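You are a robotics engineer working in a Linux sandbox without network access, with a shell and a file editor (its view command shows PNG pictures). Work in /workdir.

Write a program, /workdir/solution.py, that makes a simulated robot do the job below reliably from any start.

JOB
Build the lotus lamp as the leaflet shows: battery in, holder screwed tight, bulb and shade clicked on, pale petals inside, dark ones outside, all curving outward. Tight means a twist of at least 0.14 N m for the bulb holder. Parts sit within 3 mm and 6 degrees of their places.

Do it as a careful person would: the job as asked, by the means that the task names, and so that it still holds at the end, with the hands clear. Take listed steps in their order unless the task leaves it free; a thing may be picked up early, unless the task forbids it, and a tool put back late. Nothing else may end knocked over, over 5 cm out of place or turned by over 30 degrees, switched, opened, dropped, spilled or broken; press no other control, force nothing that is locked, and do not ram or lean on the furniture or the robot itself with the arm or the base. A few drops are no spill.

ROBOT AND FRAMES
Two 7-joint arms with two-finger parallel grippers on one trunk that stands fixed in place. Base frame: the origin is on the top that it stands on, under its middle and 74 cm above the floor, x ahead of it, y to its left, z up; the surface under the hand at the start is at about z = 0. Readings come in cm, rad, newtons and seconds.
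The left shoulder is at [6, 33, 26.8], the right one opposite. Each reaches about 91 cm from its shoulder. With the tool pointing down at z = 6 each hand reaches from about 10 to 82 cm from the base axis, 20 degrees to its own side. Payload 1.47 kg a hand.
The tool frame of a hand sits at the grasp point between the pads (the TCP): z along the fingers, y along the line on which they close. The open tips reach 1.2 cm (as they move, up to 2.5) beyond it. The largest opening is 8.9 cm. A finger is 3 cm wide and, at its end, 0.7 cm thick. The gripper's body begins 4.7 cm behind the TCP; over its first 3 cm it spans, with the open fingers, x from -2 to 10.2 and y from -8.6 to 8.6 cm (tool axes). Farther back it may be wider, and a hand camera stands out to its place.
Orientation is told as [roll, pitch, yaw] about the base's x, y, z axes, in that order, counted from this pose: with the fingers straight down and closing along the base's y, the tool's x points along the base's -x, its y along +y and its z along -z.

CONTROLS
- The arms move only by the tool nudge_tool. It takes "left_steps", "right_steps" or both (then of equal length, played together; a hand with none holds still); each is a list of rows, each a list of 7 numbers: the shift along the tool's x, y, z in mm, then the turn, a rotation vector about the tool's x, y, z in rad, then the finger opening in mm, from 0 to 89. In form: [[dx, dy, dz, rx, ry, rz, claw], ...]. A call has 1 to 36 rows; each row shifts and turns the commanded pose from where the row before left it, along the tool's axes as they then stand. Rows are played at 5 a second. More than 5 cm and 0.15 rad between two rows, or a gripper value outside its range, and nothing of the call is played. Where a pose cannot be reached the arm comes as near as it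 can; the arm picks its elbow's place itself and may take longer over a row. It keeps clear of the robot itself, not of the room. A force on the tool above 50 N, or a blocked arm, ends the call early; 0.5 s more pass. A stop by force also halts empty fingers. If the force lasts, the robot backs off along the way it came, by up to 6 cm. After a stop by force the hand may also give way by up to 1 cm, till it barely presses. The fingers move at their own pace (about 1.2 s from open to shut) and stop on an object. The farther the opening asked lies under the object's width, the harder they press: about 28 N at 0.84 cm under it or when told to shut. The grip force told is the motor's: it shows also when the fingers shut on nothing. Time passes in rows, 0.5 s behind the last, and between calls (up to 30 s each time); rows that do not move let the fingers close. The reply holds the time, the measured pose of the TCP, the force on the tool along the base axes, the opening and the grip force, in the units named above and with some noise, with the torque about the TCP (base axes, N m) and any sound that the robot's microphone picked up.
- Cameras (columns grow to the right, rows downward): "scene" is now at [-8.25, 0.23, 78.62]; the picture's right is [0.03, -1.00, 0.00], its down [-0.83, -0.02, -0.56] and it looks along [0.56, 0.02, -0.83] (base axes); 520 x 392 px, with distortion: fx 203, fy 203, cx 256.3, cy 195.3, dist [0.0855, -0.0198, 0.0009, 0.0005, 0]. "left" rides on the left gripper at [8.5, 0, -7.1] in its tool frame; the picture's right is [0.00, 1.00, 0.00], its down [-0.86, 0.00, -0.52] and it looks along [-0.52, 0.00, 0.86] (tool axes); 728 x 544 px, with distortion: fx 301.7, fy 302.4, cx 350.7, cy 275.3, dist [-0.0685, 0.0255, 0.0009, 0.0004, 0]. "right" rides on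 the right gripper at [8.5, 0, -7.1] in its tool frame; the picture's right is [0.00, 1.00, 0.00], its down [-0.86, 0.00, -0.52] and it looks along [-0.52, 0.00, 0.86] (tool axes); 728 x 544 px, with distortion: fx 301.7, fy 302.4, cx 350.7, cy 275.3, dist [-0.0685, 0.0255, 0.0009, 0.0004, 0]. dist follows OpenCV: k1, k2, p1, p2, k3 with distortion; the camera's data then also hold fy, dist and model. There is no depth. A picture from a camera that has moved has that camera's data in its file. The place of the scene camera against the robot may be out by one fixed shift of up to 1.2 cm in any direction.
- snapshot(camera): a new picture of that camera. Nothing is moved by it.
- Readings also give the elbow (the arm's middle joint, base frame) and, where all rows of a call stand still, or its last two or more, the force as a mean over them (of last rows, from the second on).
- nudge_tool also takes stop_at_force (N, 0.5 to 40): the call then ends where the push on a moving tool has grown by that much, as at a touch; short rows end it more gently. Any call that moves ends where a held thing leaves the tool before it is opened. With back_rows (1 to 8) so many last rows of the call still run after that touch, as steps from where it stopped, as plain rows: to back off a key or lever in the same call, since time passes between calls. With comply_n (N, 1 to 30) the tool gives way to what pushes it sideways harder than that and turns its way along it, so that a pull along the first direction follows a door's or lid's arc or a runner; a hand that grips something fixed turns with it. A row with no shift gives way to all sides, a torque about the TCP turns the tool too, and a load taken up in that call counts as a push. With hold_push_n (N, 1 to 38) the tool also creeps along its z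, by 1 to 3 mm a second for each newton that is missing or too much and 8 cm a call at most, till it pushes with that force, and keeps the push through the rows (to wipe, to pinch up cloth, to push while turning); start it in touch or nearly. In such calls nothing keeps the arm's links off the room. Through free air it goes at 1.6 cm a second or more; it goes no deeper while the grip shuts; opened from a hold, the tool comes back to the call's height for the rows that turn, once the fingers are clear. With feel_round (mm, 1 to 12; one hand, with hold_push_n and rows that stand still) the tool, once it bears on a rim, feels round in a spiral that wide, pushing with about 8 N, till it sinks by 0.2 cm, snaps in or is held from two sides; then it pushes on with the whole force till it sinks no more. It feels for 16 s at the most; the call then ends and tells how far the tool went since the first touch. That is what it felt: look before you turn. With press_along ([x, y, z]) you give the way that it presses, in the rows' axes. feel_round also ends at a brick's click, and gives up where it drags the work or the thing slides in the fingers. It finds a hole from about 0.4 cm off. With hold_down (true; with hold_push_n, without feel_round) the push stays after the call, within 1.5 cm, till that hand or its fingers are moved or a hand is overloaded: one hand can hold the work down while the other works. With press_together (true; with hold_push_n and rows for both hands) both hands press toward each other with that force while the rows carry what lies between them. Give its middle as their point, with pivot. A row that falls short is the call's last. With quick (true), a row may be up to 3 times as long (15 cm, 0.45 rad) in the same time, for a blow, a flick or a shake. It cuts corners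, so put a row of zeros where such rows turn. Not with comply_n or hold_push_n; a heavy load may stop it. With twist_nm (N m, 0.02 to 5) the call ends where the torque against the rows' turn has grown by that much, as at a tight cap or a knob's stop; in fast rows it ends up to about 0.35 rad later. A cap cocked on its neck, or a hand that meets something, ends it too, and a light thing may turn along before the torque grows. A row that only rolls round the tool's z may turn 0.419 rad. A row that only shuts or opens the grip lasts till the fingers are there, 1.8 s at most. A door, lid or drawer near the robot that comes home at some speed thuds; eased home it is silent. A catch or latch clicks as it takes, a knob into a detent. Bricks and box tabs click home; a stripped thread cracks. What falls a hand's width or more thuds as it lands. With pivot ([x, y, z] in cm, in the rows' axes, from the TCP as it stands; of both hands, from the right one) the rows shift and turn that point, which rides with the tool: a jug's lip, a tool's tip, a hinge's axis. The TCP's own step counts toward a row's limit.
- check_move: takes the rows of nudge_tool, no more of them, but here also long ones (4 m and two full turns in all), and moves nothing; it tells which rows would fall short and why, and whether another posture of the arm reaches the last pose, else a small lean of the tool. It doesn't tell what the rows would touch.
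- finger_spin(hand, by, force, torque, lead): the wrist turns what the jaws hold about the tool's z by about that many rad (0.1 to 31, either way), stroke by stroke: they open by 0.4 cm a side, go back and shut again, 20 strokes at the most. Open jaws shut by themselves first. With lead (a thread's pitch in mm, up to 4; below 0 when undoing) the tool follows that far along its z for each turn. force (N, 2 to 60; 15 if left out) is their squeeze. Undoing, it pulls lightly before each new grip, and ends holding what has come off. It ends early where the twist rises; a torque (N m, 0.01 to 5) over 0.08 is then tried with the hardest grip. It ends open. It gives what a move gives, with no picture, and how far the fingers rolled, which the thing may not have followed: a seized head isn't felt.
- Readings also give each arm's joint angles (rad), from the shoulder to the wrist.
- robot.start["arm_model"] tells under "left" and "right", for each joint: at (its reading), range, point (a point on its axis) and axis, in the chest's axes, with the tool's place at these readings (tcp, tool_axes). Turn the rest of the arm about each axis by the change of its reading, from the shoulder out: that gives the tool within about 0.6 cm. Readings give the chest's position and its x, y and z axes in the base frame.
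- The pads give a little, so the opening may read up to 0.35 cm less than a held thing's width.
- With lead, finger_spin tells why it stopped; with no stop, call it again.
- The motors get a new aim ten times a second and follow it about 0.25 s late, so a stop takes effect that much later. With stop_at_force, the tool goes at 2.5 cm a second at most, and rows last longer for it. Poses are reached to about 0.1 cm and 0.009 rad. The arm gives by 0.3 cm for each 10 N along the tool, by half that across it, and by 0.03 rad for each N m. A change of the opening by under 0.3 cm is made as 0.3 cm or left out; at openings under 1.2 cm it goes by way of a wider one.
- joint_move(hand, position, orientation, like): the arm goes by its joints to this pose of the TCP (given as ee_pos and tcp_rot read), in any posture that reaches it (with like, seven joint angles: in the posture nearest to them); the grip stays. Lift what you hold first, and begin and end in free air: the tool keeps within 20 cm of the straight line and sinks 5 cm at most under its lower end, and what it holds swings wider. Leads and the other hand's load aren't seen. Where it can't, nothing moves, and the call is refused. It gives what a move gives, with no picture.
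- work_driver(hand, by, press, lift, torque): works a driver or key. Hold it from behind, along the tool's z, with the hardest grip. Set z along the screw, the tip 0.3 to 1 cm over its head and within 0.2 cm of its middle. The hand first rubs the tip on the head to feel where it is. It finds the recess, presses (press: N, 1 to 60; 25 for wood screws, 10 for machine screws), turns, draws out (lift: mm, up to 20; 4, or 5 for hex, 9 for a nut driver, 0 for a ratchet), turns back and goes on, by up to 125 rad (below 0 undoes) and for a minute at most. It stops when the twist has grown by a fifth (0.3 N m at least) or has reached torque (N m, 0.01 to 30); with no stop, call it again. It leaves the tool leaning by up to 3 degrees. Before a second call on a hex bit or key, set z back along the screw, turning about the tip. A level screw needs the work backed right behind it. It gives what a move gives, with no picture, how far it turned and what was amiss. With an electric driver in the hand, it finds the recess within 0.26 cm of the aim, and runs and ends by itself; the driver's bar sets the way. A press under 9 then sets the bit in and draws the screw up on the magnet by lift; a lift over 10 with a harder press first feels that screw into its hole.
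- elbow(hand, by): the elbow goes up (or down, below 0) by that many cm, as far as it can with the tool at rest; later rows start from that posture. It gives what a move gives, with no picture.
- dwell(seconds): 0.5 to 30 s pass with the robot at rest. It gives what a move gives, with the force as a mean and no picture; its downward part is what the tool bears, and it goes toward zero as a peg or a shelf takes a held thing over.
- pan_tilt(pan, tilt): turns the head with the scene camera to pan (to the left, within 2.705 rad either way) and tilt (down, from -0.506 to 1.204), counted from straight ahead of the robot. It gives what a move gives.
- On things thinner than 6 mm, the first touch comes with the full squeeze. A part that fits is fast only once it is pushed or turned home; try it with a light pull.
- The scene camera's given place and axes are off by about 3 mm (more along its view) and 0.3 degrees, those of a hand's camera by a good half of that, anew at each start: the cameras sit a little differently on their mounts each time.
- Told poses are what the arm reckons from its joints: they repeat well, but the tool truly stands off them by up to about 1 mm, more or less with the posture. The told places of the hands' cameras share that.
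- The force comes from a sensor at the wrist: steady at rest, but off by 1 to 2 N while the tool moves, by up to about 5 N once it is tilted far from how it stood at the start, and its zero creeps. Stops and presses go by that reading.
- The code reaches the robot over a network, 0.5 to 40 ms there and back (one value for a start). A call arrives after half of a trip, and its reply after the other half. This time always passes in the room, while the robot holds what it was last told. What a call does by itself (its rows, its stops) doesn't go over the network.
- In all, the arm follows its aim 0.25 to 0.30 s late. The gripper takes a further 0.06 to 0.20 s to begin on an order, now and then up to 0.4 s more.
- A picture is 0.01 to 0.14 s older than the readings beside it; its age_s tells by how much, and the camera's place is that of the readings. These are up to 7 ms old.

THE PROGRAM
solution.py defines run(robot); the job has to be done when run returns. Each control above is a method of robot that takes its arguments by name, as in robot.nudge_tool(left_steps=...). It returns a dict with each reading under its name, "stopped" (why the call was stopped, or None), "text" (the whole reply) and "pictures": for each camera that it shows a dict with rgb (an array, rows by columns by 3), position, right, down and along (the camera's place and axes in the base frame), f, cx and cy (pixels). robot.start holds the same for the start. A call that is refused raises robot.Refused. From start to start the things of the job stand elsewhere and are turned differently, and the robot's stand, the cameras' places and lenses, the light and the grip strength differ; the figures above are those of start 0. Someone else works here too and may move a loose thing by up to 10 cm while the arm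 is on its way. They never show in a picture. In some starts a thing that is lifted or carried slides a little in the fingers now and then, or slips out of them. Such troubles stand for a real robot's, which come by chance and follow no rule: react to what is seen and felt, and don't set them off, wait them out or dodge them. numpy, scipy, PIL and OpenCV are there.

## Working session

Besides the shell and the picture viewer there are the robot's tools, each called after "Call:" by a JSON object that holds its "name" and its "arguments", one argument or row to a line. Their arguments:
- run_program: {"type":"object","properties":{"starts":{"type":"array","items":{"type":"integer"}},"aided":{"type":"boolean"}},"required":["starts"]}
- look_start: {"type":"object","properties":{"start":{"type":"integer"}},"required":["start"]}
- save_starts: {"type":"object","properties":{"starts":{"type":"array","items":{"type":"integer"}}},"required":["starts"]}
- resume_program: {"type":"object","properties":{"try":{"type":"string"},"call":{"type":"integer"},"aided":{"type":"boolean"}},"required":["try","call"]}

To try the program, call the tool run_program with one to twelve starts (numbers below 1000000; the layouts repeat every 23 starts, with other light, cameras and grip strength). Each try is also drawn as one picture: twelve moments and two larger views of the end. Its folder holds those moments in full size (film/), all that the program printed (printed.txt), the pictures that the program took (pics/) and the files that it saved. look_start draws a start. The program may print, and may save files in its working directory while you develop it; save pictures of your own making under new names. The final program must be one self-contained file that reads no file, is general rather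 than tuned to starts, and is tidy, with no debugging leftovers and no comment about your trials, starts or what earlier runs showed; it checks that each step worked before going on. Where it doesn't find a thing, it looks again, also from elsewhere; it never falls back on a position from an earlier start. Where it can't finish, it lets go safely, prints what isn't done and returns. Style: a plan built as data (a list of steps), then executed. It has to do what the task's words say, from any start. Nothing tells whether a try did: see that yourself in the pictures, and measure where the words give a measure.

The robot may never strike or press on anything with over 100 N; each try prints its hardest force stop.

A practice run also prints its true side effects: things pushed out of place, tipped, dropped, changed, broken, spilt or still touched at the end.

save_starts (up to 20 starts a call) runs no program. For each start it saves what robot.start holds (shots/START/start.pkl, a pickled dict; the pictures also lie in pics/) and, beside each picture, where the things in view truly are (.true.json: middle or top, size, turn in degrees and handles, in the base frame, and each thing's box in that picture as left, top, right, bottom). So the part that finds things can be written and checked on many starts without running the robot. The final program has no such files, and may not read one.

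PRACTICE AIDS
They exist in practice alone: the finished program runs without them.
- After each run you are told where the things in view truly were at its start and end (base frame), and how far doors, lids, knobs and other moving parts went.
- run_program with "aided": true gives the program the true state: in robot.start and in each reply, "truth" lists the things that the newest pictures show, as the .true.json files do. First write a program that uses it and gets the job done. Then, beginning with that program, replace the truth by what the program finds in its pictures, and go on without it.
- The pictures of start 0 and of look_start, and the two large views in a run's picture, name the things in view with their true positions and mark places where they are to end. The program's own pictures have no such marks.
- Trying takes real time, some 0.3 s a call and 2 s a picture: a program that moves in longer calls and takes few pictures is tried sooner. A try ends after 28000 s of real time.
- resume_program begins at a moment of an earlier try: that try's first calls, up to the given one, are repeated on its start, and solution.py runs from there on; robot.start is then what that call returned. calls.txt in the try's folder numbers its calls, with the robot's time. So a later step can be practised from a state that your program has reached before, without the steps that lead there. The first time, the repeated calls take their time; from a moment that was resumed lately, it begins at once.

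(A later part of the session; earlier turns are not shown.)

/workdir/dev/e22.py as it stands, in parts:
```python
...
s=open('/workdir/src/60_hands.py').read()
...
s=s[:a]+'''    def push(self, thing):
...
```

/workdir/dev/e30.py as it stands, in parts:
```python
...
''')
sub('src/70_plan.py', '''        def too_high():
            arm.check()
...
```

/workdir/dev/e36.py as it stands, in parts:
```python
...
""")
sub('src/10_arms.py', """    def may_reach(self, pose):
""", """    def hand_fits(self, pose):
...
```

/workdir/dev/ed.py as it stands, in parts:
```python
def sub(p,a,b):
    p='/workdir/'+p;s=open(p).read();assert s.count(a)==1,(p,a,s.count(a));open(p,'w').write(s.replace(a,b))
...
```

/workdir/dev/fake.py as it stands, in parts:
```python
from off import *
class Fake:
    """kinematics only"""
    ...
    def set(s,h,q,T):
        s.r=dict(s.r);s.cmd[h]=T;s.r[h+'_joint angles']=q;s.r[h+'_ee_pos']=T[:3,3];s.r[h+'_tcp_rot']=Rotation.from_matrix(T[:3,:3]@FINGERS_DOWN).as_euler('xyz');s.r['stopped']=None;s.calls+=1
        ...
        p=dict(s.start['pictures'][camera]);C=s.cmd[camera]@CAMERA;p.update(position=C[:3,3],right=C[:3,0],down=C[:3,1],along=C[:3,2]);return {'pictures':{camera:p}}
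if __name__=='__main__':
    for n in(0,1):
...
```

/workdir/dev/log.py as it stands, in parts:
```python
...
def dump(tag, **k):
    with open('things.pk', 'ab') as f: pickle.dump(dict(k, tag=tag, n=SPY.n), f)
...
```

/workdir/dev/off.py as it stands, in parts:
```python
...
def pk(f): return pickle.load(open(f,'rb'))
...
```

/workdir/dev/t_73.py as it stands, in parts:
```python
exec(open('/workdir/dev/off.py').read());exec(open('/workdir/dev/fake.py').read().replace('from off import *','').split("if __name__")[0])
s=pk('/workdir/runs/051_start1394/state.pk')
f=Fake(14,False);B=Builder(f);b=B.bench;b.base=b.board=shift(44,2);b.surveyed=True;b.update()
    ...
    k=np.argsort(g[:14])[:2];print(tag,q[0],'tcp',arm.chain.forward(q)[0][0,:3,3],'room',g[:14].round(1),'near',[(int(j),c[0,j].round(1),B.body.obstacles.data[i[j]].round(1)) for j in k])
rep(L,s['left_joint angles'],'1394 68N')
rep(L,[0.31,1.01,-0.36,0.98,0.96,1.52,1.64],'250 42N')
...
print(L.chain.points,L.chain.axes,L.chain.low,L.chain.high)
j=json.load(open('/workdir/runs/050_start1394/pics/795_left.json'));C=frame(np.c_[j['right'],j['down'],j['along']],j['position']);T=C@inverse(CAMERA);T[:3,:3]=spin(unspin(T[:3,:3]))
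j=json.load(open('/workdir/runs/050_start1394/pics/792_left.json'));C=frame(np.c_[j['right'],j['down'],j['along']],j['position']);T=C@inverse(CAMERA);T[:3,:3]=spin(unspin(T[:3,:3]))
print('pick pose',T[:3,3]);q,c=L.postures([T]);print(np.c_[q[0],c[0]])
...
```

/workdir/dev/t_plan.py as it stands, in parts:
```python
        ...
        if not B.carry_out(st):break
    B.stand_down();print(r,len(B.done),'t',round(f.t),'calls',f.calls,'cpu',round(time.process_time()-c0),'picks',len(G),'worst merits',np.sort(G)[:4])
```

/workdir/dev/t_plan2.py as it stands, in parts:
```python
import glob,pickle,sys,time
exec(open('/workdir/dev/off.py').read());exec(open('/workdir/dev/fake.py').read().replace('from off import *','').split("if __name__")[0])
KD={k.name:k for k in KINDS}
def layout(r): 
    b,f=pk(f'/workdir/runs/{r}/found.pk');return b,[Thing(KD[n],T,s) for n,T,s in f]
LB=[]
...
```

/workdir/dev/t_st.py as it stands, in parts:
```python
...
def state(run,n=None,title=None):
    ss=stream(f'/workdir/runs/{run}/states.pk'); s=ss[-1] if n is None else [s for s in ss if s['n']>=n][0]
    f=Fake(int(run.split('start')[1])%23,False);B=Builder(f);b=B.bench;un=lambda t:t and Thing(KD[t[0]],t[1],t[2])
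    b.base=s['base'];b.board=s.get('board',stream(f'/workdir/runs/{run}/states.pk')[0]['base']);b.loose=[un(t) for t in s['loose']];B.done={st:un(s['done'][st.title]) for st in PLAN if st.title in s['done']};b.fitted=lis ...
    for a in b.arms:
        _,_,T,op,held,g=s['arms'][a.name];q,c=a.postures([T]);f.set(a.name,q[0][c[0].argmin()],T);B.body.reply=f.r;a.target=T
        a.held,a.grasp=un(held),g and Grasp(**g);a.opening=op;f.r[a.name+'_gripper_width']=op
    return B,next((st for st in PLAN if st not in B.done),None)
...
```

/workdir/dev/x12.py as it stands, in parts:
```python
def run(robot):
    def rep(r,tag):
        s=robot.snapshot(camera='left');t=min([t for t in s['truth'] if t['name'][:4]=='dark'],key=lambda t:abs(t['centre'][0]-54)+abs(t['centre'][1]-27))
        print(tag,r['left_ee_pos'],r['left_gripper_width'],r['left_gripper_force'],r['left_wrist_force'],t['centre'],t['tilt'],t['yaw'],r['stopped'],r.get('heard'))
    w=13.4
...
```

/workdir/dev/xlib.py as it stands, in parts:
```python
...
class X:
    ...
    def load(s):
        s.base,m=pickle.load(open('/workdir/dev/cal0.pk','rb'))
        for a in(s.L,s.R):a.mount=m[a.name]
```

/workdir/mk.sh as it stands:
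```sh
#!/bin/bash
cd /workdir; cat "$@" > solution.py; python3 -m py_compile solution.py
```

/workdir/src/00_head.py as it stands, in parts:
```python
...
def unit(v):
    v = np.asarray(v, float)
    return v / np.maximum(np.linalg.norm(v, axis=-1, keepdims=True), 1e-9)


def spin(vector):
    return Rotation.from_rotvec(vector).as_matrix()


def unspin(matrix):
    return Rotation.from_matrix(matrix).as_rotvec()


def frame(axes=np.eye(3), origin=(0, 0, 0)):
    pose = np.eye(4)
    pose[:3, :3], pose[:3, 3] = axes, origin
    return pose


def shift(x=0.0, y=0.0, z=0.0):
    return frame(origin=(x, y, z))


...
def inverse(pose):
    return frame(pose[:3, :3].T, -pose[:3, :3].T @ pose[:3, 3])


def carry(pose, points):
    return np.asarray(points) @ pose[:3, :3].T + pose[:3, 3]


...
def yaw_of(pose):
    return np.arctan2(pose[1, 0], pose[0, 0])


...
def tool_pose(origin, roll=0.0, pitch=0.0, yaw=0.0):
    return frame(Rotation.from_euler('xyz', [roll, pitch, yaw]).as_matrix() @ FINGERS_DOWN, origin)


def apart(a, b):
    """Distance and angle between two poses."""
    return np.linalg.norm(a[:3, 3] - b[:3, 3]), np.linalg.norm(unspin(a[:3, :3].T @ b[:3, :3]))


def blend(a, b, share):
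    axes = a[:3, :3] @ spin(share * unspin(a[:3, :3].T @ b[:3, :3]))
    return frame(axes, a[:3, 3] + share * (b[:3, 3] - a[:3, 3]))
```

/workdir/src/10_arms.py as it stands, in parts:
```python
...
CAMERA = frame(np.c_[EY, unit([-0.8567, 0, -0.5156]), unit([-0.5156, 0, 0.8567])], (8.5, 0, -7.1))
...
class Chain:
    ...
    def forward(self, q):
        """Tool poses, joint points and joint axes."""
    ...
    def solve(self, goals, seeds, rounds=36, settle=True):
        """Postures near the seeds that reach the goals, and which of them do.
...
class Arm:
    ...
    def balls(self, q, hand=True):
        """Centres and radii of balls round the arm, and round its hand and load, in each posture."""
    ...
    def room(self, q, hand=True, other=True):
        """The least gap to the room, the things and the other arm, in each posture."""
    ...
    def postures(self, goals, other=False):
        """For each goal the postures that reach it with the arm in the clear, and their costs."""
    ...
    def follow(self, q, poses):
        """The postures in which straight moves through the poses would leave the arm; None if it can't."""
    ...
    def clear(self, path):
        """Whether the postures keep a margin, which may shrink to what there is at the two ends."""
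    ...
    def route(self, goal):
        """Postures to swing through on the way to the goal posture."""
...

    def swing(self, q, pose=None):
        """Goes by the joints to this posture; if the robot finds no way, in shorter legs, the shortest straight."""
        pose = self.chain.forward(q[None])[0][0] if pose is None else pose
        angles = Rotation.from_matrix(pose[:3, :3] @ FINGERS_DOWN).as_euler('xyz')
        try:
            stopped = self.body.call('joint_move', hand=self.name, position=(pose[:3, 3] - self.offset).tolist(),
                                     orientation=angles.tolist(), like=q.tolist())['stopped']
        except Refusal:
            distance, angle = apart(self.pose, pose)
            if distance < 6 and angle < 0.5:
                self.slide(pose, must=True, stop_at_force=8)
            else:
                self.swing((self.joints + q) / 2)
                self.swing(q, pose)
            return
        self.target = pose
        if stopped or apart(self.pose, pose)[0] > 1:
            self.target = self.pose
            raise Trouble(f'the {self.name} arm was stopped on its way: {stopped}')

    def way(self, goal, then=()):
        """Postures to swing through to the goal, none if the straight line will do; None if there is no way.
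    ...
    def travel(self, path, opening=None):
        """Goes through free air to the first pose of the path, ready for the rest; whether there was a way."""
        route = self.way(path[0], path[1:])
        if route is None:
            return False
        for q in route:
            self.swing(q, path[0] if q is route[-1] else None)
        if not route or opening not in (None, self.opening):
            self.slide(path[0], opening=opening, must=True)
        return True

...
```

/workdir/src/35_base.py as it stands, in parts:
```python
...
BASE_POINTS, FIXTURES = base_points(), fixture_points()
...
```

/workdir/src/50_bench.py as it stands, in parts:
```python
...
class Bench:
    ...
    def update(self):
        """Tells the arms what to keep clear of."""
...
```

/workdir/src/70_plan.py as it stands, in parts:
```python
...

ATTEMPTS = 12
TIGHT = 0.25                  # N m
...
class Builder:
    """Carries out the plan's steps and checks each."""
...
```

View /workdir/runs/051_start1394/pics/803_scene.png

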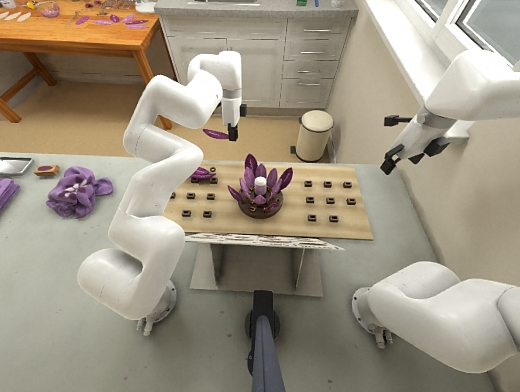

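```bash
cd /workdir/dev && cat > t_74.py <<'EOF'
exec(open('/workdir/dev/off.py').read());exec(open('/workdir/dev/fake.py').read().replace('from off import *','').split("if __name__")[0])
import re
f=Fake(14,False);B=Builder(f);A={'L':B.body.arms['left'],'R':B.body.arms['right']}
rows=[]
for r in sorted(glob.glob('/workdir/runs/04[678]_start*/log.txt')):
    last={};t0=0
    for l in open(r):
        m=re.match(r'#(\d+) t([\d.]+) (\w+) ([LR]) .*? q\[([^\]]*)\]',l)
        if not m: continue
        n,t,k,h,q=int(m[1]),float(m[2]),m[3],m[4],np.array(m[5].split(),float)
        if k=='joint' and h in last and n==n0+1: rows.append((r.split('/')[-2],n,h,last[h],q,t-t0))
        last[h]=q;t0=t;n0=n
print(len(rows))
dq=np.array([abs(b-a) for _,_,_,a,b,_ in rows]);dt=np.array([x[-1] for x in rows])
from scipy.optimize import minimize
res=least_squares(lambda p:p[0]+np.max(dq*p[1:],1)-dt,[.8]+[1.2]*7,loss='cauchy',f_scale=.2);p=res.x;print(p)
ex=dt-p[0]-np.max(dq*p[1:],1)
print(np.percentile(ex,[1,10,50,75,90,95,99]))
F=[]
for (r,n,h,a,b,t) in rows:
    T=A[h].chain.forward(np.linspace(a,b,21))[0];P=T[:,:3,3];u=unit(P[-1]-P[0]);s=np.clip((P-P[0])@u,0,np.linalg.norm(P[-1]-P[0]))
    F.append((np.linalg.norm(P-P[0]-s[:,None]*u,axis=1).max(),P[[0,-1],2].min()-P[:,2].min(),apart(T[0],T[-1])[0],apart(T[0],T[-1])[1],np.linalg.norm(np.diff(P,axis=0),axis=1).sum(),sum(apart(x,y)[1] for x,y in zip(T,T[1:]))))
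F=np.array(F);pickle.dump((rows,F,ex),open('/tmp/jm.pk','wb'))
X=np.c_[dq,F[:,4]/30,F[:,5]]
res=least_squares(lambda p:p[0]+np.max(X*p[1:],1)-dt,[.8]+[1.0]*7+[.8,.6],loss='cauchy',f_scale=.2);p=res.x;print(p)
ex=dt-p[0]-np.max(X*p[1:],1);print(np.percentile(ex,[1,10,50,75,90,95,99]))
for i in np.argsort(-ex)[:25]:
    r,n,h,a,b,t=rows[i];print(r[-8:],n,h,f'dt{t:.1f} ex{ex[i]:.1f}',a,b,F[i])
i=[k for k,x in enumerate(rows) if x[0]=='046_start464' and x[1]==768];print(ex[i],F[i])
EOF
python3 t_74.py; grep -n "calls.txt" -r /workdir/dev/*.py | head -2; grep -i -c refus ../runs/050_start1394/calls.txt; grep -h -i "refus" ../runs/04[678]*/log.txt | cut -c1-260 | sed 's/[0-9.]\+/N/g' | sort | uniq -c | sort -rn | head -5
```

```text
2557
[0.85 1.11 1.18 1.25 1.17 1.15 1.13 1.12]
[-0.2  -0.13  0.03  0.62  1.19  1.66  2.71]
[0.78 1.16 1.17 1.16 1.2  1.18 1.18 1.14 1.08 0.89]
[-0.69 -0.18  0.01  0.32  1.    1.48  2.43]
start933 710 L dt15.0 ex12.4 [ 0.56 -0.47 -0.43  2.48 -0.29  0.89  1.88] [ 0.69  0.1  -0.34  1.56 -0.15  1.41  0.31] [ 2.87  0.   20.6   1.65 21.64  1.66]
start932 768 L dt15.6 ex10.2 [ 0.59 -0.79 -0.4   2.66 -0.4   1.06  2.04] [ 0.86  0.77 -0.1   0.79 -0.01  1.76 -1.96] [12.87  0.   42.24  1.94 52.23  4.39]
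start920 263 R dt6.3 ex3.8 [ 0.7   0.08 -0.04  2.03  0.    1.04  0.41] [ 0.52  0.16 -0.12  2.1   0.02  0.87  1.94] [ 0.5   0.   13.62  1.8  13.66  1.8 ]
start932 84 L dt6.8 ex3.7 [ 1.07  0.24 -0.71  2.04  0.19  0.93 -0.97] [ 0.98  0.42 -0.68  1.83  0.31  1.01  1.02] [0.19 0.   4.72 2.08 4.74 2.08]
start921 63 R dt7.6 ex3.4 [ 0.48 -0.01 -0.53  2.33 -0.41  0.86 -1.29] [0.7  0.61 0.06 1.43 0.3  1.03 1.71] [ 8.32  0.   55.75  2.63 59.1   2.74]
start932 61 L dt5.6 ex3.4 [ 2.54 -0.91 -1.8   1.7  -0.92  1.31  1.23] [ 1.42 -0.85 -1.54  2.11 -0.92  1.25  1.12] [ 4.07  0.   38.41  0.53 39.55  0.53]
start460 269 R dt5.5 ex3.2 [ 0.7   0.07 -0.03  2.04  0.    1.03 -0.65] [ 0.64  0.04 -0.1   1.96  0.    1.14  0.65] [0.15 0.   7.41 1.43 7.42 1.43]
start936 164 L dt5.7 ex3.2 [ 0.63  0.6  -0.18  1.42  0.11  1.14 -1.93] [ 0.61  0.44 -0.23  1.65  0.11  1.06 -0.44] [0.17 0.   6.3  1.58 6.32 1.58]
start709 301 R dt5.9 ex3.0 [ 0.69  0.07 -0.02  2.04  0.    1.03 -1.17] [ 0.59 -0.14 -0.01  2.14  0.    1.15  0.68] [0.22 0.   8.17 1.94 8.18 1.94]
start709 64 R dt4.3 ex3.0 [ 1.4  -0.48 -1.51  2.25  2.56 -1.01 -1.39] [ 1.16 -0.62 -1.03  2.07  2.46 -1.15 -1.72] [ 0.99  0.   14.73  0.55 14.91  0.55]
start934 312 L dt4.1 ex3.0 [ 0.64 -0.07 -0.18  2.33  0.01  0.9   2.32] [ 0.55 -0.16 -0.25  2.21 -0.02  1.1   2.28] [0.33 0.   9.91 0.1  9.94 0.1 ]
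start936 233 R dt5.3 ex2.9 [ 0.67  0.2   0.08  1.94 -0.02  1.    2.07] [ 0.47 -0.54 -0.5   2.32 -0.26  1.31  2.04] [ 6.14  0.   41.58  0.63 44.    0.67]
start712 279 R dt9.0 ex2.8 [ 0.66  0.17  0.09  1.91 -0.02  1.06 -2.15] [ 0.53  0.49 -0.28  1.64  0.14  1.02  2.55] [ 1.64  0.   26.34  1.03 26.61  5.25]
start460 215 R dt5.0 ex2.8 [ 0.56  0.1   0.1   2.07 -0.01  0.97 -0.64] [ 0.48 -0.54 -0.51  2.32 -0.26  1.3  -0.36] [ 4.8   0.   36.39  0.84 38.08  0.87]
start468 253 R dt5.2 ex2.8 [ 0.68  0.2   0.08  1.94 -0.02  1.    2.57] [ 0.48 -0.54 -0.51  2.32 -0.26  1.3   2.04] [ 6.21  0.   41.83  0.14 44.29  0.25]
start932 792 L dt4.6 ex2.8 [ 0.44 -0.31 -0.54  2.55 -0.21  0.87 -2.37] [ 0.59  0.2  -0.3   1.69 -0.1   1.24 -1.55] [ 3.82  0.   26.95  0.57 28.37  0.58]
start921 255 L dt5.7 ex2.8 [ 0.51  0.14 -0.16  2.13 -0.17  0.76  2.52] [ 0.49  0.22 -0.17  2.02  0.24  0.78  0.65] [0.18 0.04 4.42 1.57 4.44 1.57]
start693 273 R dt4.2 ex2.7 [ 0.65  0.18  0.1   1.9  -0.02  1.06 -0.56] [ 0.6   0.16 -0.01  1.81  0.    1.18  0.07] [0.21 0.   8.83 0.8  8.85 0.8 ]
start699 621 R dt6.9 ex2.7 [ 0.31 -0.5  -0.38  2.32 -0.18  1.29 -2.03] [ 0.8  -0.52  0.1   2.54 -0.17  0.97  0.98] [ 4.08  0.   32.55  2.06 33.89  2.08]
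start695 250 L dt6.5 ex2.7 [ 0.71  0.22  0.04  1.91 -0.01  1.01 -0.57] [ 0.51  0.31 -0.15  1.87  0.05  0.97  2.09] [ 0.94  0.   20.04  3.08 20.16  3.08]
start931 276 L dt4.8 ex2.6 [ 0.72  0.11 -0.02  1.99  0.    1.04  1.47] [ 0.46 -0.53 -0.5   2.32 -0.25  1.3   1.35] [ 5.11  0.   38.12  0.49 39.94  0.52]
start936 295 R dt4.4 ex2.6 [ 0.71  0.18  0.04  1.91 -0.01  1.06 -0.77] [ 0.46  0.54 -0.25  1.57  0.14  1.06 -1.7 ] [ 2.    0.   28.76  0.35 29.13  0.35]
start705 315 R dt4.5 ex2.5 [ 0.66  0.18  0.09  1.91 -0.01  1.06 -0.57] [ 0.62  0.   -0.01  2.   -0.    1.14  0.46] [0.24 0.   9.12 1.17 9.14 1.17]
start928 246 R dt4.9 ex2.5 [ 0.76  0.21 -0.01  1.93  0.    1.    2.01] [ 0.48 -0.54 -0.51  2.32 -0.26  1.31  2.05] [ 6.18  0.   41.92  0.69 44.34  0.71]
start938 260 R dt4.3 ex2.4 [ 0.8   0.18 -0.07  1.9   0.02  1.06 -2.18] [ 0.48  0.52 -0.16  1.58  0.11  1.1  -1.4 ] [ 1.34  0.   22.7   1.22 22.91  1.22]
[1.07] [[ 7.73  0.   32.79  1.82 37.5   1.86]]
/workdir/dev/t_72.py:7:    calls=[l.split() for l in open(r+'/calls.txt') if l[0].isdigit()]
0
      9 #N joint_move REFUSED it found no way there; nothing moved {'hand': 'right', 'position': [N, N, N], 'orientation': [-N, -N, N], 'like': [N, N, N, N, N, -N, N]} [N, N, N, N, N, N, -N
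      9 #N joint_move REFUSED it found no way there; nothing moved {'hand': 'right', 'position': [N, N, N], 'orientation': [-N, -N, N], 'like': [N, N, N, N, N, -N, -N]} [N, N, N, N, N, N, N
      7 #N joint_move REFUSED it found no way there; nothing moved {'hand': 'right', 'position': [N, -N, N], 'orientation': [-N, -N, N], 'like': [N, -N, -N, N, N, N, N]} [N, -N, -N, N, N, -N
      6 #N joint_move REFUSED it found no way there; nothing moved {'hand': 'right', 'position': [N, N, N], 'orientation': [-N, -N, N], 'like': [N, N, N, N, N, -N, -N]} [N, N, N, N, N, N, -N
      5 #N joint_move REFUSED it found no way there; nothing moved {'hand': 'right', 'position': [N, N, N], 'orientation': [-N, -N, N], 'like': [N, N, N, N, N, -N, -N]} [N, N, N, N, N, N, -
```

```bash
cd /workdir/dev && cat > t_75.py <<'EOF'
exec(open('/workdir/dev/off.py').read());exec(open('/workdir/dev/fake.py').read().replace('from off import *','').split("if __name__")[0])
import re
s=pk('/workdir/runs/051_start1394/state.pk')
f=Fake(14,False);B=Builder(f);b=B.bench;b.base=b.board=shift(44,2);b.surveyed=True;b.update()
L=B.body.arms['left'];A={'L':L,'R':B.body.arms['right']}
q0=np.array([0.48,0.85,-0.67,1.18,0.69,1.47,2.24]);f.set('left',q0,L.chain.forward(q0[None])[0][0]);B.body.reply=f.r
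print('start room',L.room(q0[None],hand=False,other=False))
T=tool_pose(s['left_ee_pos'],*s['left_tcp_rot'])
qs=np.array(s['left_joint angles']);d=qs-q0
for k in (0.8,1,1.2,1.5,2):
    q=q0+k*d;print(k,q,L.chain.forward(q[None])[0][0,:3,3],L.room(q[None],hand=False,other=False))
for dy in (0,-2,-4):
    q,c=L.postures([shift(0,dy)@T]);print(dy);print(np.c_[q[0],c[0],L.room(q[0],hand=False,other=False)][[0,1,2,3,5,7,9]])
# rooms of the upper arm to the leaflet in logged postures
leaf=cKDTree(FIXTURES[FIXTURES[:,2]>9][lambda_ if False else slice(None)])
out=[]
for r in sorted(glob.glob('/workdir/runs/04[678]_start*/log.txt')):
    try: base=pk(r.replace('log.txt','found.pk'))[0]
    except Exception: continue
    pts=carry(base,FIXTURES[(FIXTURES[:,2]>9)&(FIXTURES[:,0]<0)]);tr=cKDTree(pts)
    E=[(m[1],m[2],m[3],np.array(m[4].split(),float),'leant' in l) for l in open(r) for m in [re.match(r'#(\d+) t[\d.]+ (\w+) ([LR]) .*? q\[([^\]]*)\]',l)] if m]
    for h in 'LR':
        e=[x for x in E if x[2]==h];c,rad=A[h].balls(np.array([x[3] for x in e]),hand=False);g=(tr.query(c[:,:8])[0]-rad[:8]).min(1)
        out+=[(gg,r.split('/')[-2],h,x[0],x[1],x[3],x[4]) for gg,x in zip(g,e)]
G=np.array([o[0] for o in out]);print(len(G),[(t,int((G<t).sum())) for t in (0,.5,1,1.5,2,2.5,3)])
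seen=set()
for o in sorted(out,key=lambda o:o[0]):
    key=(o[1],o[2],int(o[3])//25)
    if key in seen: continue
    seen.add(key);print(round(o[0],2),*o[1:])
    if len(seen)>24:break
EOF
sed -i 's/\[lambda_ if False else slice(None)\]//' t_75.py; python3 t_75.py
```

```text
start room [1.61]
0.8 [ 0.45  0.99 -0.48  0.81  0.45  1.66  1.74] [67.   15.11 14.56] [0.2]
1 [ 0.45  1.03 -0.43  0.72  0.39  1.7   1.62] [66.75 13.77 14.9 ] [-0.15]
1.2 [ 0.44  1.07 -0.38  0.62  0.33  1.75  1.49] [66.5  12.66 15.35] [-0.5]
1.5 [ 0.43  1.12 -0.31  0.48  0.24  1.82  1.31] [66.13 11.45 16.18] [-1.02]
2 [ 0.41  1.21 -0.19  0.25  0.1   1.94  1.  ] [65.57 10.73 17.93] [-1.87]
0
[[ 0.48  1.05 -0.53  0.71  0.47  1.72  1.59   inf -0.18]
 [ 0.43  1.02 -0.37  0.72  0.35  1.7   1.63   inf -0.15]
 [ 0.44  1.03 -0.42  0.71  0.38  1.7   1.62   inf -0.15]
 [ 0.41  1.02 -0.31  0.72  0.3   1.69  1.65   inf -0.15]
 [ 0.5   1.06 -0.58  0.7   0.52  1.73  1.58   inf -0.2 ]
 [ 0.46  1.04 -0.46  0.71  0.41  1.71  1.61   inf -0.16]
 [ 0.39  1.01 -0.28  0.72  0.28  1.69  1.66   inf -0.15]]
-2
[[ 0.44  1.11 -0.43  0.57  0.42  1.76  1.66   inf -0.85]
 [ 0.4   1.09 -0.28  0.58  0.29  1.74  1.7    inf -0.82]
 [ 0.41  1.09 -0.33  0.58  0.34  1.75  1.69   inf -0.82]
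 [ 0.38  1.08 -0.22  0.58  0.24  1.74  1.71   inf -0.81]
 [ 0.45  1.12 -0.49  0.57  0.47  1.77  1.65   inf -0.87]
 [ 0.43  1.1  -0.38  0.57  0.37  1.76  1.68   inf -0.83]
 [ 0.38  1.08 -0.21  0.58  0.23  1.74  1.72   inf -0.81]]
-4
[[ 0.32  1.13  0.07  0.55  0.01  1.76  1.81   inf -1.33]
 [ 0.32  1.13  0.07  0.55  0.01  1.76  1.81   inf -1.32]
 [ 0.32  1.13  0.07  0.55  0.01  1.76  1.81   inf -1.32]
 [ 0.32  1.13  0.07  0.55  0.01  1.76  1.81   inf -1.32]
 [ 0.32  1.13  0.07  0.55  0.01  1.76  1.81   inf -1.32]
 [ 0.32  1.13  0.07  0.55  0.01  1.76  1.81   inf -1.32]
 [ 0.32  1.13  0.08  0.55 -0.    1.76  1.81   inf -1.33]]
26881 [(0, 0), (0.5, 0), (1, 2), (1.5, 11), (2, 69), (2.5, 184), (3, 424)]
0.95 048_start938 L 819 nudge [ 0.79  1.04 -0.25  1.05  0.58  1.1   1.44] False
1.16 047_start696 L 178 nudge [ 0.72  1.04  0.    0.99 -0.    1.11 -1.3 ] False
1.2 046_start473 R 791 nudge [ 0.66  1.07 -0.05  0.97  0.06  1.09 -0.62] False
1.32 047_start710 R 667 nudge [ 0.52  0.89 -0.22  0.91  0.3   1.63  0.41] False
1.46 047_start712 L 930 nudge [ 0.59  0.93 -0.2   1.24  0.13  1.    0.72] False
1.58 048_start934 L 719 nudge [ 0.44  0.84 -0.42  1.44  0.6   1.1   2.19] False
1.59 047_start712 L 875 nudge [ 0.88  0.97 -0.32  1.18  0.31  1.04 -0.8 ] False
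1.62 046_start468 L 880 nudge [-0.19 -0.08  0.18  2.83 -1.41  0.17 -0.06] False
1.64 048_start933 L 758 nudge [ 0.56  0.89  0.01  1.31  0.35  0.96 -1.75] False
1.71 047_start707 L 626 nudge [ 0.72  0.99 -0.08  1.1   0.18  1.12 -0.57] False
1.73 048_start921 L 822 nudge [ 0.88  0.96 -0.32  1.21  0.34  1.04 -0.58] False
1.82 046_start473 L 165 nudge [ 0.37  0.78 -0.78  1.8   0.68  0.88  2.3 ] False
1.82 046_start461 L 857 nudge [ 0.93  0.95 -0.35  1.24  0.3   0.96  2.08] False
1.83 048_start934 R 640 nudge [ 0.76  1.05 -0.16  1.    0.16  1.09 -1.9 ] False
1.85 047_start692 R 152 nudge [ 0.52  0.83  0.01  1.4   0.    0.94 -2.29] False
1.89 047_start709 R 515 nudge [ 0.64  0.9  -0.85  1.79  1.08  0.59  2.58] False
1.93 048_start936 L 758 nudge [ 0.27  0.69 -0.56  1.83  0.5   0.76 -1.9 ] False
1.94 047_start705 L 261 joint [ 0.46  0.8  -0.58  1.23  0.13  1.5   0.76] False
1.94 048_start932 L 795 nudge [ 0.67  0.93  0.02  1.21 -0.02  1.   -0.68] False
1.94 048_start936 L 802 nudge [ 0.6   0.88  0.02  1.3  -0.02  0.96 -1.13] False
1.95 046_start468 L 825 nudge [ 1.11  0.96 -0.69  1.36  0.69  1.08 -0.78] False
1.95 046_start464 L 770 nudge [ 0.81  0.95 -0.33  1.18  0.38  1.14 -0.93] False
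1.96 047_start707 R 408 joint [ 0.36  1.02 -0.54  0.82  0.39  1.66 -1.83] False
1.96 048_start924 L 780 nudge [ 0.82  0.95 -0.33  1.19  0.37  1.13 -0.92] False
1.96 047_start705 L 786 nudge [ 0.82  0.95 -0.21  1.21  0.2   1.    2.17] False
```

```bash
cd /workdir/dev && cat > t_76.py <<'EOF'
exec(open('/workdir/dev/off.py').read());exec(open('/workdir/dev/fake.py').read().replace('from off import *','').split("if __name__")[0])
rows,F,ex=pk('/tmp/jm.pk')
f=Fake(14,False);B=Builder(f);b=B.bench;b.surveyed=True;A={'L':B.body.arms['left'],'R':B.body.arms['right']}
R=[];cur=None
for r,n,h,a,g,t in rows:
    if r!=cur:
        cur=r
        try: b.base=b.board=pk(f'/workdir/runs/{r}/found.pk')[0]
        except Exception: pass
        b.update()
    R.append(A[h].room(np.linspace(a,g,11),hand=False,other=False))
R=np.array(R);print(len(R),np.percentile(R[:,0],[1,5,10,25,50,75]),np.percentile(R[:,-1],[1,5,10,25,50,75]))
for th in (3,3.5,4,5):
    ok=R>th;first=ok.argmax(1);last=10-ok[:,::-1].argmax(1);any_=ok.any(1)
    print(th,'none roomy',(~any_).mean().round(3),'start split',(any_&(first>0)&(first<10)).mean().round(3),'end split',(any_&(last<10)&(last>0)).mean().round(3))
q0=[0.48,0.85,-0.67,1.18,0.69,1.47,2.24];b.base=b.board=shift(44,2);b.update()
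print(A['L'].room(np.linspace(q0,[0.5,0.35,-0.61,1.81,0.4,1.66,-2.15],11),hand=False,other=False))
print(A['L'].room(np.linspace([1.14,0.05,-0.63,1.79,0.98,0.27,-0.13],[0.82,0.83,-0.39,1.04,0.36,1.4,-0.89],11),hand=False,other=False))
EOF
python3 t_76.py; cat > t_77.py <<'EOF'
import glob,json
from PIL import Image,ImageDraw
r='/workdir/runs/050_start1398'
ps=sorted(glob.glob(r+'/pics/*.png'),key=lambda s:int(s.split('/')[-1].split('_')[0]))[-60:]
ps=[p for p in ps if json.load(open(p[:-3]+'json'))['position'][2]<18][-12:]
A=Image.new('RGB',(4*364,3*272))
for i,p in enumerate(ps):
    im=Image.open(p).convert('RGB').resize((364,272));ImageDraw.Draw(im).text((4,4),p.split('/')[-1]+str(json.load(open(p[:-3]+'json'))['position']),fill=(0,255,0));A.paste(im,(i%4*364,i//4*272))
A.save('/workdir/v/a.png')
EOF
python3 t_77.py; uptime
```

```text
2557 [1.59 3.2  3.84 5.08 6.39 7.83] [2.02 3.16 3.93 5.07 6.41 7.64]
3 none roomy 0.01 start split 0.032 end split 0.03
3.5 none roomy 0.013 start split 0.052 end split 0.056
4 none roomy 0.021 start split 0.092 end split 0.084
5 none roomy 0.084 start split 0.149 end split 0.154
[1.61 2.06 2.51 2.84 3.15 3.46 3.77 4.08 4.38 4.63 4.79]
[8.97 8.81 8.46 8.1  7.72 7.18 6.59 5.99 5.17 4.27 3.38]
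 05:35:06 up 21:45,  0 users,  load average: 0.01, 0.03, 0.00
```

View /workdir/v/a.png

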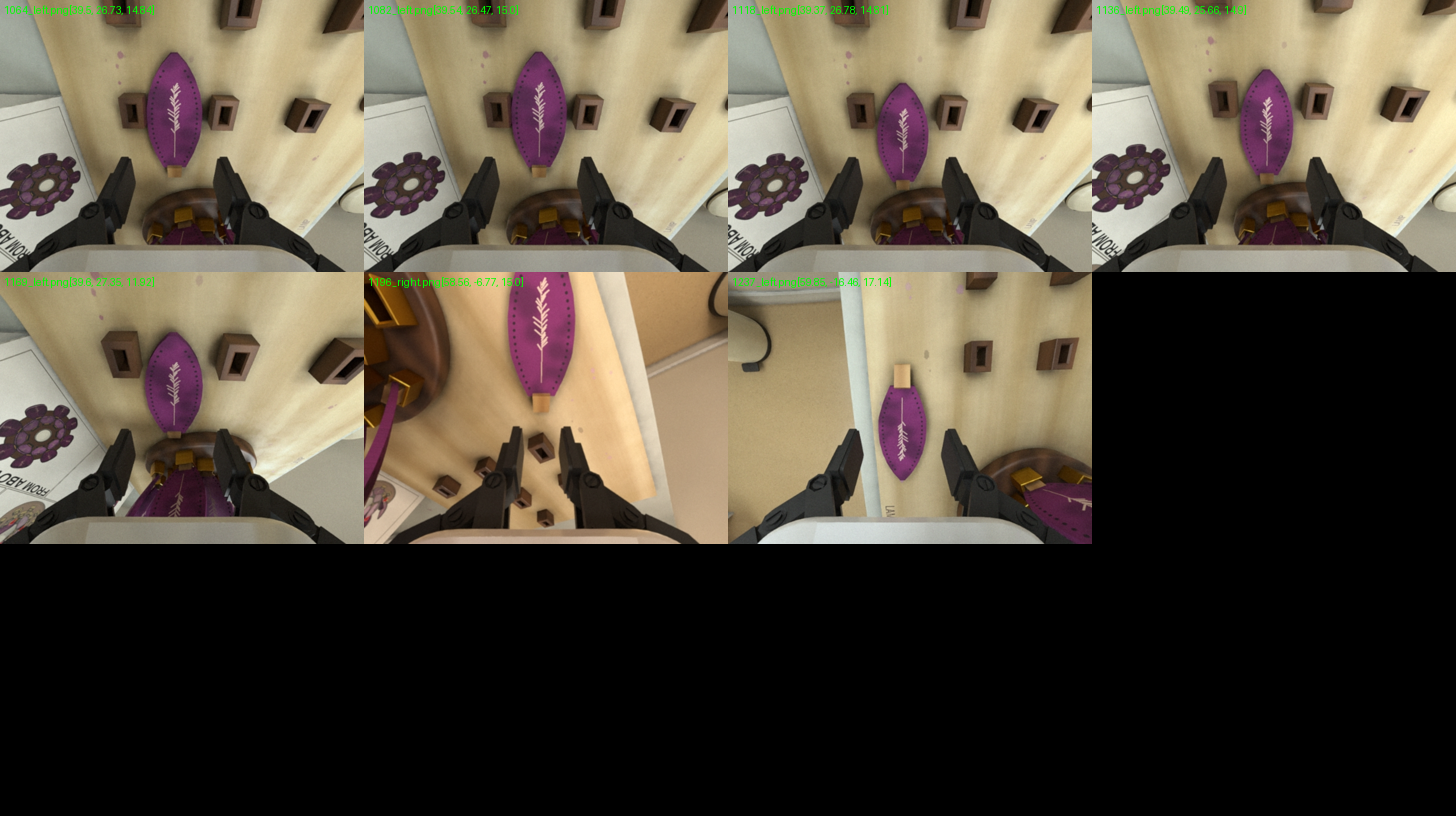

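```bash
cd /workdir/dev && cat > t_78.py <<'EOF'
exec(open('/workdir/dev/off.py').read());exec(open('/workdir/dev/fake.py').read().replace('from off import *','').split("if __name__")[0])
s=pk('/workdir/runs/051_start1394/state.pk')
f=Fake(14,False);B=Builder(f);b=B.bench;b.base=b.board=shift(44,2);b.surveyed=True;b.update()
L=B.body.arms['left'];A={'L':L,'R':B.body.arms['right']}
fw=lambda q:L.chain.forward(np.array(q,float)[None])[0][0]
rm=lambda p:L.room(np.array(p),hand=False,other=False)
a,g=np.array([1.14,0.05,-0.63,1.79,0.98,0.27,-0.13]),np.array([0.82,0.83,-0.39,1.04,0.36,1.4,-0.89])
p=L.follow(a,[fw(g)]);print('464 straight',None if p is None else (rm(p),p[-1]))
j=json.load(open('/workdir/runs/050_start1394/pics/792_left.json'));C=frame(np.c_[j['right'],j['down'],j['along']],j['position']);T0=shift(z=1)@C@inverse(CAMERA);T0[:3,:3]=spin(unspin(T0[:3,:3]))
j=json.load(open('/workdir/runs/050_start1394/pics/795_left.json'));C=frame(np.c_[j['right'],j['down'],j['along']],j['position']);TG=C@inverse(CAMERA);TG[:3,:3]=spin(unspin(TG[:3,:3]))
T1=tool_pose(s['left_ee_pos'],*s['left_tcp_rot'])
print('grasp z axis',TG[:3,2],'tilt',np.arccos(-TG[2,2]).round(3),'yaw',np.degrees(yaw_of(TG)).round(0),TG[:3,3])
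for k in (0,.5,1,1.25,1.5,2,2.5,3,4):
    T=blend(T0,T1,k);q,c=L.postures([T]);print(k,T[:3,3],T[:3,2],'tilt',np.arccos(-T[2,2]).round(3),'dyaw',np.degrees(yaw_of(T)-yaw_of(TG)).round(0),c.min().round(1))
# how the logged swings would fare on the straight line
rows,F,ex=pk('/tmp/jm.pk');cur=None;out=[]
for (r,n,h,a,g,t),e in zip(rows,ex):
    if r!=cur:
        cur=r
        try: b.base=b.board=pk(f'/workdir/runs/{r}/found.pk')[0]
        except Exception: pass
        b.update()
    if max(a[1],g[1])<0.6: continue
    p=A[h].follow(a,[A[h].chain.forward(g[None])[0][0]])
    if p is not None and abs(p[-1]-g).max()<.8: out.append((A[h].room(p,hand=False,other=False).min().round(2),r[-8:],n,A[h].room(np.linspace(a,g,11),hand=False,other=False).min().round(2)))
print(len(out),sorted(out)[:12])
EOF
python3 t_78.py | sed 's/np.float64//g'
```

```text
464 straight (array([8.97, 8.85, 8.73, 8.56, 8.29, 8.  , 7.7 , 7.37, 6.89, 6.41, 5.92, 4.98, 3.98, 2.89]), array([ 0.9 ,  0.86, -0.55,  1.03,  0.48,  1.43, -0.94]))
grasp z axis [-0.15 -0.21 -0.96] tilt 0.265 yaw 138.0 [66.34 21.68  7.41]
0 [67.69 23.01 14.73] [-0.17 -0.2  -0.97] tilt 0.265 dyaw 2.0 0.7
0.5 [67.22 18.35 14.82] [-0.24 -0.1  -0.97] tilt 0.262 dyaw -26.0 1.6
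1 [66.75 13.69 14.91] [-0.25  0.02 -0.97] tilt 0.257 dyaw -55.0 inf
1.25 [66.52 11.36 14.96] [-0.24  0.08 -0.97] tilt 0.254 dyaw -69.0 inf
1.5 [66.28  9.03 15.  ] [-0.21  0.13 -0.97] tilt 0.251 dyaw -83.0 inf
2 [65.81  4.37 15.09] [-0.12  0.21 -0.97] tilt 0.245 dyaw -111.0 inf
2.5 [65.34 -0.29 15.19] [ 0.    0.24 -0.97] tilt 0.241 dyaw -140.0 inf
3 [64.87 -4.95 15.28] [ 0.12  0.21 -0.97] tilt 0.24 dyaw -168.0 1.6
4 [ 63.93 -14.27  15.46] [ 0.24  0.   -0.97] tilt 0.247 dyaw -225.0 1.0
200 [((1.0), 'start696', 176, (1.95)), ((1.32), 'start710', 668, (1.32)), ((1.65), 'start938', 817, (2.41)), ((1.69), 'start710', 658, (1.57)), ((1.79), 'start705', 261, (1.94)), ((1.88), 'start696', 181, (1.88)), ((1.92), 'start473', 795, (1.92)), ((1.92), 'start934', 634, (2.05)), ((1.99), 'start707', 418, (1.99)), ((2.05), 'start707', 408, (1.96)), ((2.05), 'start934', 644, (2.05)), ((2.08), 'start705', 271, (2.08))]
```

```bash
cd /workdir/dev && cat > e37.py <<'EOF'
from ed import *
sub('src/10_arms.py', """    def swing(self, q, pose=None):
""", """    def halts(self, goal):
        \"\"\"Postures to halt at in a swing to the goal posture.

        The robot may cut across on the tool's straight line; where that matters, short legs keep it to the way planned.
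        \"\"\"
        path = np.linspace(self.joints, goal, 13)
        first, last = self.chain.forward(path[[0, -1]])[0]
        line = np.array([blend(first, last, share) for share in np.linspace(0, 1, len(path))])
        across = self.chain.solve(line, path, 14, settle=False)[0]
        if self.clear(across) and self.room(path, hand=False, other=False).min() > 3.5:
            return []
        return np.linspace(self.joints, goal, int(np.abs(goal - self.joints).max() / 0.65) + 2)[1:-1]

    def swing(self, q, pose=None):
""")
sub('src/10_arms.py', """        for q in route:
            self.swing(q, path[0] if q is route[-1] else None)
""", """        for q in route:
            for halt in self.halts(q):
                self.swing(halt)
            self.swing(q, path[0] if q is route[-1] else None)
""")
sub('src/70_plan.py', "ATTEMPTS = 12", "ATTEMPTS = 18")
EOF
python3 e37.py && cat > t_79.py <<'EOF'
exec(open('/workdir/dev/off.py').read());exec(open('/workdir/dev/fake.py').read().replace('from off import *','').split("if __name__")[0])
s=pk('/workdir/runs/051_start1394/state.pk')
f=Fake(14,False);B=Builder(f);b=B.bench;b.base=b.board=shift(44,2);b.surveyed=True;b.update()
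L=B.body.arms['left'];fw=lambda q:L.chain.forward(np.array(q,float)[None])[0][0]
rm=lambda p:L.room(np.array(p),hand=False,other=False)
q0=np.array([0.48,0.85,-0.67,1.18,0.69,1.47,2.24]);f.set('left',q0,fw(q0));B.body.reply=f.r
T1=tool_pose(s['left_ee_pos'],*s['left_tcp_rot'])
for k in (3,3.2):
    G=blend(fw(q0),T1,k);route=L.way(G);print(k,route)
    if not route: continue
    g=route[0];H=[q0,*L.halts(g),g];print('joint line',rm(np.linspace(q0,g,9)),'halts',len(H)-2)
    for a,c in zip(H,H[1:]):
        p=L.follow(a,[fw(c)]);print('  straight leg',None if p is None else rm(p).min().round(2))
EOF
python3 t_79.py; sed 's/^V=.v. in sys.argv/HF=[];_hf=Arm.halts\ndef _h(s,p):\n    r=_hf(s,p);HF.append(len(r));return r\nArm.halts=_h\nV=False/; s/print(r,len(B.done)/print(r,"swings",len(HF),"split",np.count_nonzero(HF),"halts",sum(HF),HF.clear(),len(B.done)/' t_plan.py > t_plan2.py && (timeout 200 python3 -u t_plan2.py 046_start460 045_start233 > /tmp/a.txt 2>&1 & timeout 200 python3 -u t_plan2.py 040_start129 046_start482 > /tmp/b.txt 2>&1; wait); cat /tmp/a.txt /tmp/b.txt
```

```text
3 [array([ 0.61,  0.57, -0.49,  1.35,  0.19,  1.43,  1.05]), array([ 0.7 ,  1.  , -0.14,  0.73, -0.14,  1.44,  0.12])]
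joint line [1.61 1.99 2.38 2.77 3.12 3.42 3.73 4.03 4.33] halts 1
  straight leg 1.61
  straight leg 3.12
3.2 [array([ 0.62,  0.55, -0.48,  1.37,  0.18,  1.39,  0.97]), array([ 0.72,  0.97, -0.12,  0.79, -0.16,  1.37, -0.04])]
joint line [1.61 2.01 2.42 2.82 3.18 3.49 3.81 4.13 4.44] halts 1
  straight leg 1.61
  straight leg 3.18
046_start460 swings 104 split 18 halts 51 None 20 t 1034 calls 636 cpu 62 picks 21 worst merits [1.   1.09 1.13 1.41]
   drag dark petal [38.79 22.6   2.42] True [ 0.  -2.5  0. ]
045_start233 swings 110 split 11 halts 35 None 20 t 1059 calls 655 cpu 67 picks 22 worst merits [1.25 1.31 1.49 1.53]
   drag pale petal [ 47.69 -25.14   2.06] True [ 0.  -2.5  0. ]
   drag dark petal [60.81 24.65  2.05] True [-1.25 -2.17  0.  ]
040_start129 swings 110 split 16 halts 51 None 20 t 1068 calls 661 cpu 63 picks 22 worst merits [1.46 1.6  1.66 1.71]
   drag dark petal [47.28 45.98  0.76] True [4.33 2.5  0.  ]
046_start482 swings 113 split 17 halts 56 None 20 t 1050 calls 657 cpu 59 picks 21 worst merits [0.62 0.72 1.1  1.38]
```

```bash
cd /workdir && md5sum solution.py dev/clean_050.py && awk 'length>120' src/*.py | head; ls src; grep -n "def halts" -A45 src/*.py | head -120
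```

```text
82e6931d5fbeabc09e06ab0a1a044136  solution.py
82e6931d5fbeabc09e06ab0a1a044136  dev/clean_050.py
00_head.py
10_arms.py
20_shapes.py
30_views.py
35_base.py
40_kinds.py
45_find.py
50_bench.py
60_hands.py
70_plan.py
src/10_arms.py:227:    def halts(self, goal):
src/10_arms.py-228-        """Postures to halt at in a swing to the goal posture.
src/10_arms.py-229-
src/10_arms.py-230-        The robot may cut across on the tool's straight line; where that matters, short legs keep it to the way planned.
src/10_arms.py-231-        """
src/10_arms.py-232-        path = np.linspace(self.joints, goal, 13)
src/10_arms.py-233-        first, last = self.chain.forward(path[[0, -1]])[0]
src/10_arms.py-234-        line = np.array([blend(first, last, share) for share in np.linspace(0, 1, len(path))])
src/10_arms.py-235-        across = self.chain.solve(line, path, 14, settle=False)[0]
src/10_arms.py-236-        if self.clear(across) and self.room(path, hand=False, other=False).min() > 3.5:
src/10_arms.py-237-            return []
src/10_arms.py-238-        return np.linspace(self.joints, goal, int(np.abs(goal - self.joints).max() / 0.65) + 2)[1:-1]
src/10_arms.py-239-
src/10_arms.py-240-    def swing(self, q, pose=None):
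src/10_arms.py-241-        """Goes by the joints to this posture; if the robot finds no way, in shorter legs, the shortest straight."""
src/10_arms.py-242-        pose = self.chain.forward(q[None])[0][0] if pose is None else pose
src/10_arms.py-243-        angles = Rotation.from_matrix(pose[:3, :3] @ FINGERS_DOWN).as_euler('xyz')
src/10_arms.py-244-        try:
src/10_arms.py-245-            stopped = self.body.call('joint_move', hand=self.name, position=(pose[:3, 3] - self.offset).tolist(),
src/10_arms.py-246-                                     orientation=angles.tolist(), like=q.tolist())['stopped']
src/10_arms.py-247-        except Refusal:
src/10_arms.py-248-            distance, angle = apart(self.pose, pose)
src/10_arms.py-249-            if distance < 6 and angle < 0.5:
src/10_arms.py-250-                self.slide(pose, must=True, stop_at_force=8)
src/10_arms.py-251-            else:
src/10_arms.py-252-                self.swing((self.joints + q) / 2)
src/10_arms.py-253-                self.swing(q, pose)
src/10_arms.py-254-            return
src/10_arms.py-255-        self.target = pose
src/10_arms.py-256-        if stopped or apart(self.pose, pose)[0] > 1:
src/10_arms.py-257-            self.target = self.pose
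src/10_arms.py-258-            raise Trouble(f'the {self.name} arm was stopped on its way: {stopped}')
src/10_arms.py-259-
src/10_arms.py-260-    def way(self, goal, then=()):
src/10_arms.py-261-        """Postures to swing through to the goal, none if the straight line will do; None if there is no way.
src/10_arms.py-262-
src/10_arms.py-263-        The last posture also serves the straight moves that are to follow.
src/10_arms.py-264-        """
src/10_arms.py-265-        def serves(q):
src/10_arms.py-266-            path = self.follow(q, then)
src/10_arms.py-267-            return path is not None and self.room(path, hand=False, other=False).min() > 0.7
src/10_arms.py-268-
src/10_arms.py-269-        distance, angle = apart(self.pose, goal)
src/10_arms.py-270-        if distance < 25 and angle < 1.2:
src/10_arms.py-271-            path = self.follow(self.joints, [goal])
src/10_arms.py-272-            if path is not None and self.chain.strain(path[-1]) < 3 and self.clear(path) and serves(path[-1]):
```

```bash
cd /workdir && ./mk.sh src/*.py && cp solution.py dev/clean_052.py && md5sum solution.py && python3 -m pyflakes solution.py 2>&1 | head; python3 -c "import ast;ast.parse(open('solution.py').read())" && wc -l solution.py && diff dev/clean_050.py solution.py
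```

```text
6a89db35b4be424344adc0e4f7cc75f0  solution.py
python3.13: No module named pyflakes
2505 solution.py
342a343,355
>     def halts(self, goal):
>         """Postures to halt at in a swing to the goal posture.
> 
>         The robot may cut across on the tool's straight line; where that matters, short legs keep it to the way planned.
>         """
>         path = np.linspace(self.joints, goal, 13)
>         first, last = self.chain.forward(path[[0, -1]])[0]
>         line = np.array([blend(first, last, share) for share in np.linspace(0, 1, len(path))])
>         across = self.chain.solve(line, path, 14, settle=False)[0]
>         if self.clear(across) and self.room(path, hand=False, other=False).min() > 3.5:
>             return []
>         return np.linspace(self.joints, goal, int(np.abs(goal - self.joints).max() / 0.65) + 2)[1:-1]
> 
387a401,402
>             for halt in self.halts(q):
>                 self.swing(halt)
2221c2236
< ATTEMPTS = 12
---
> ATTEMPTS = 18
```

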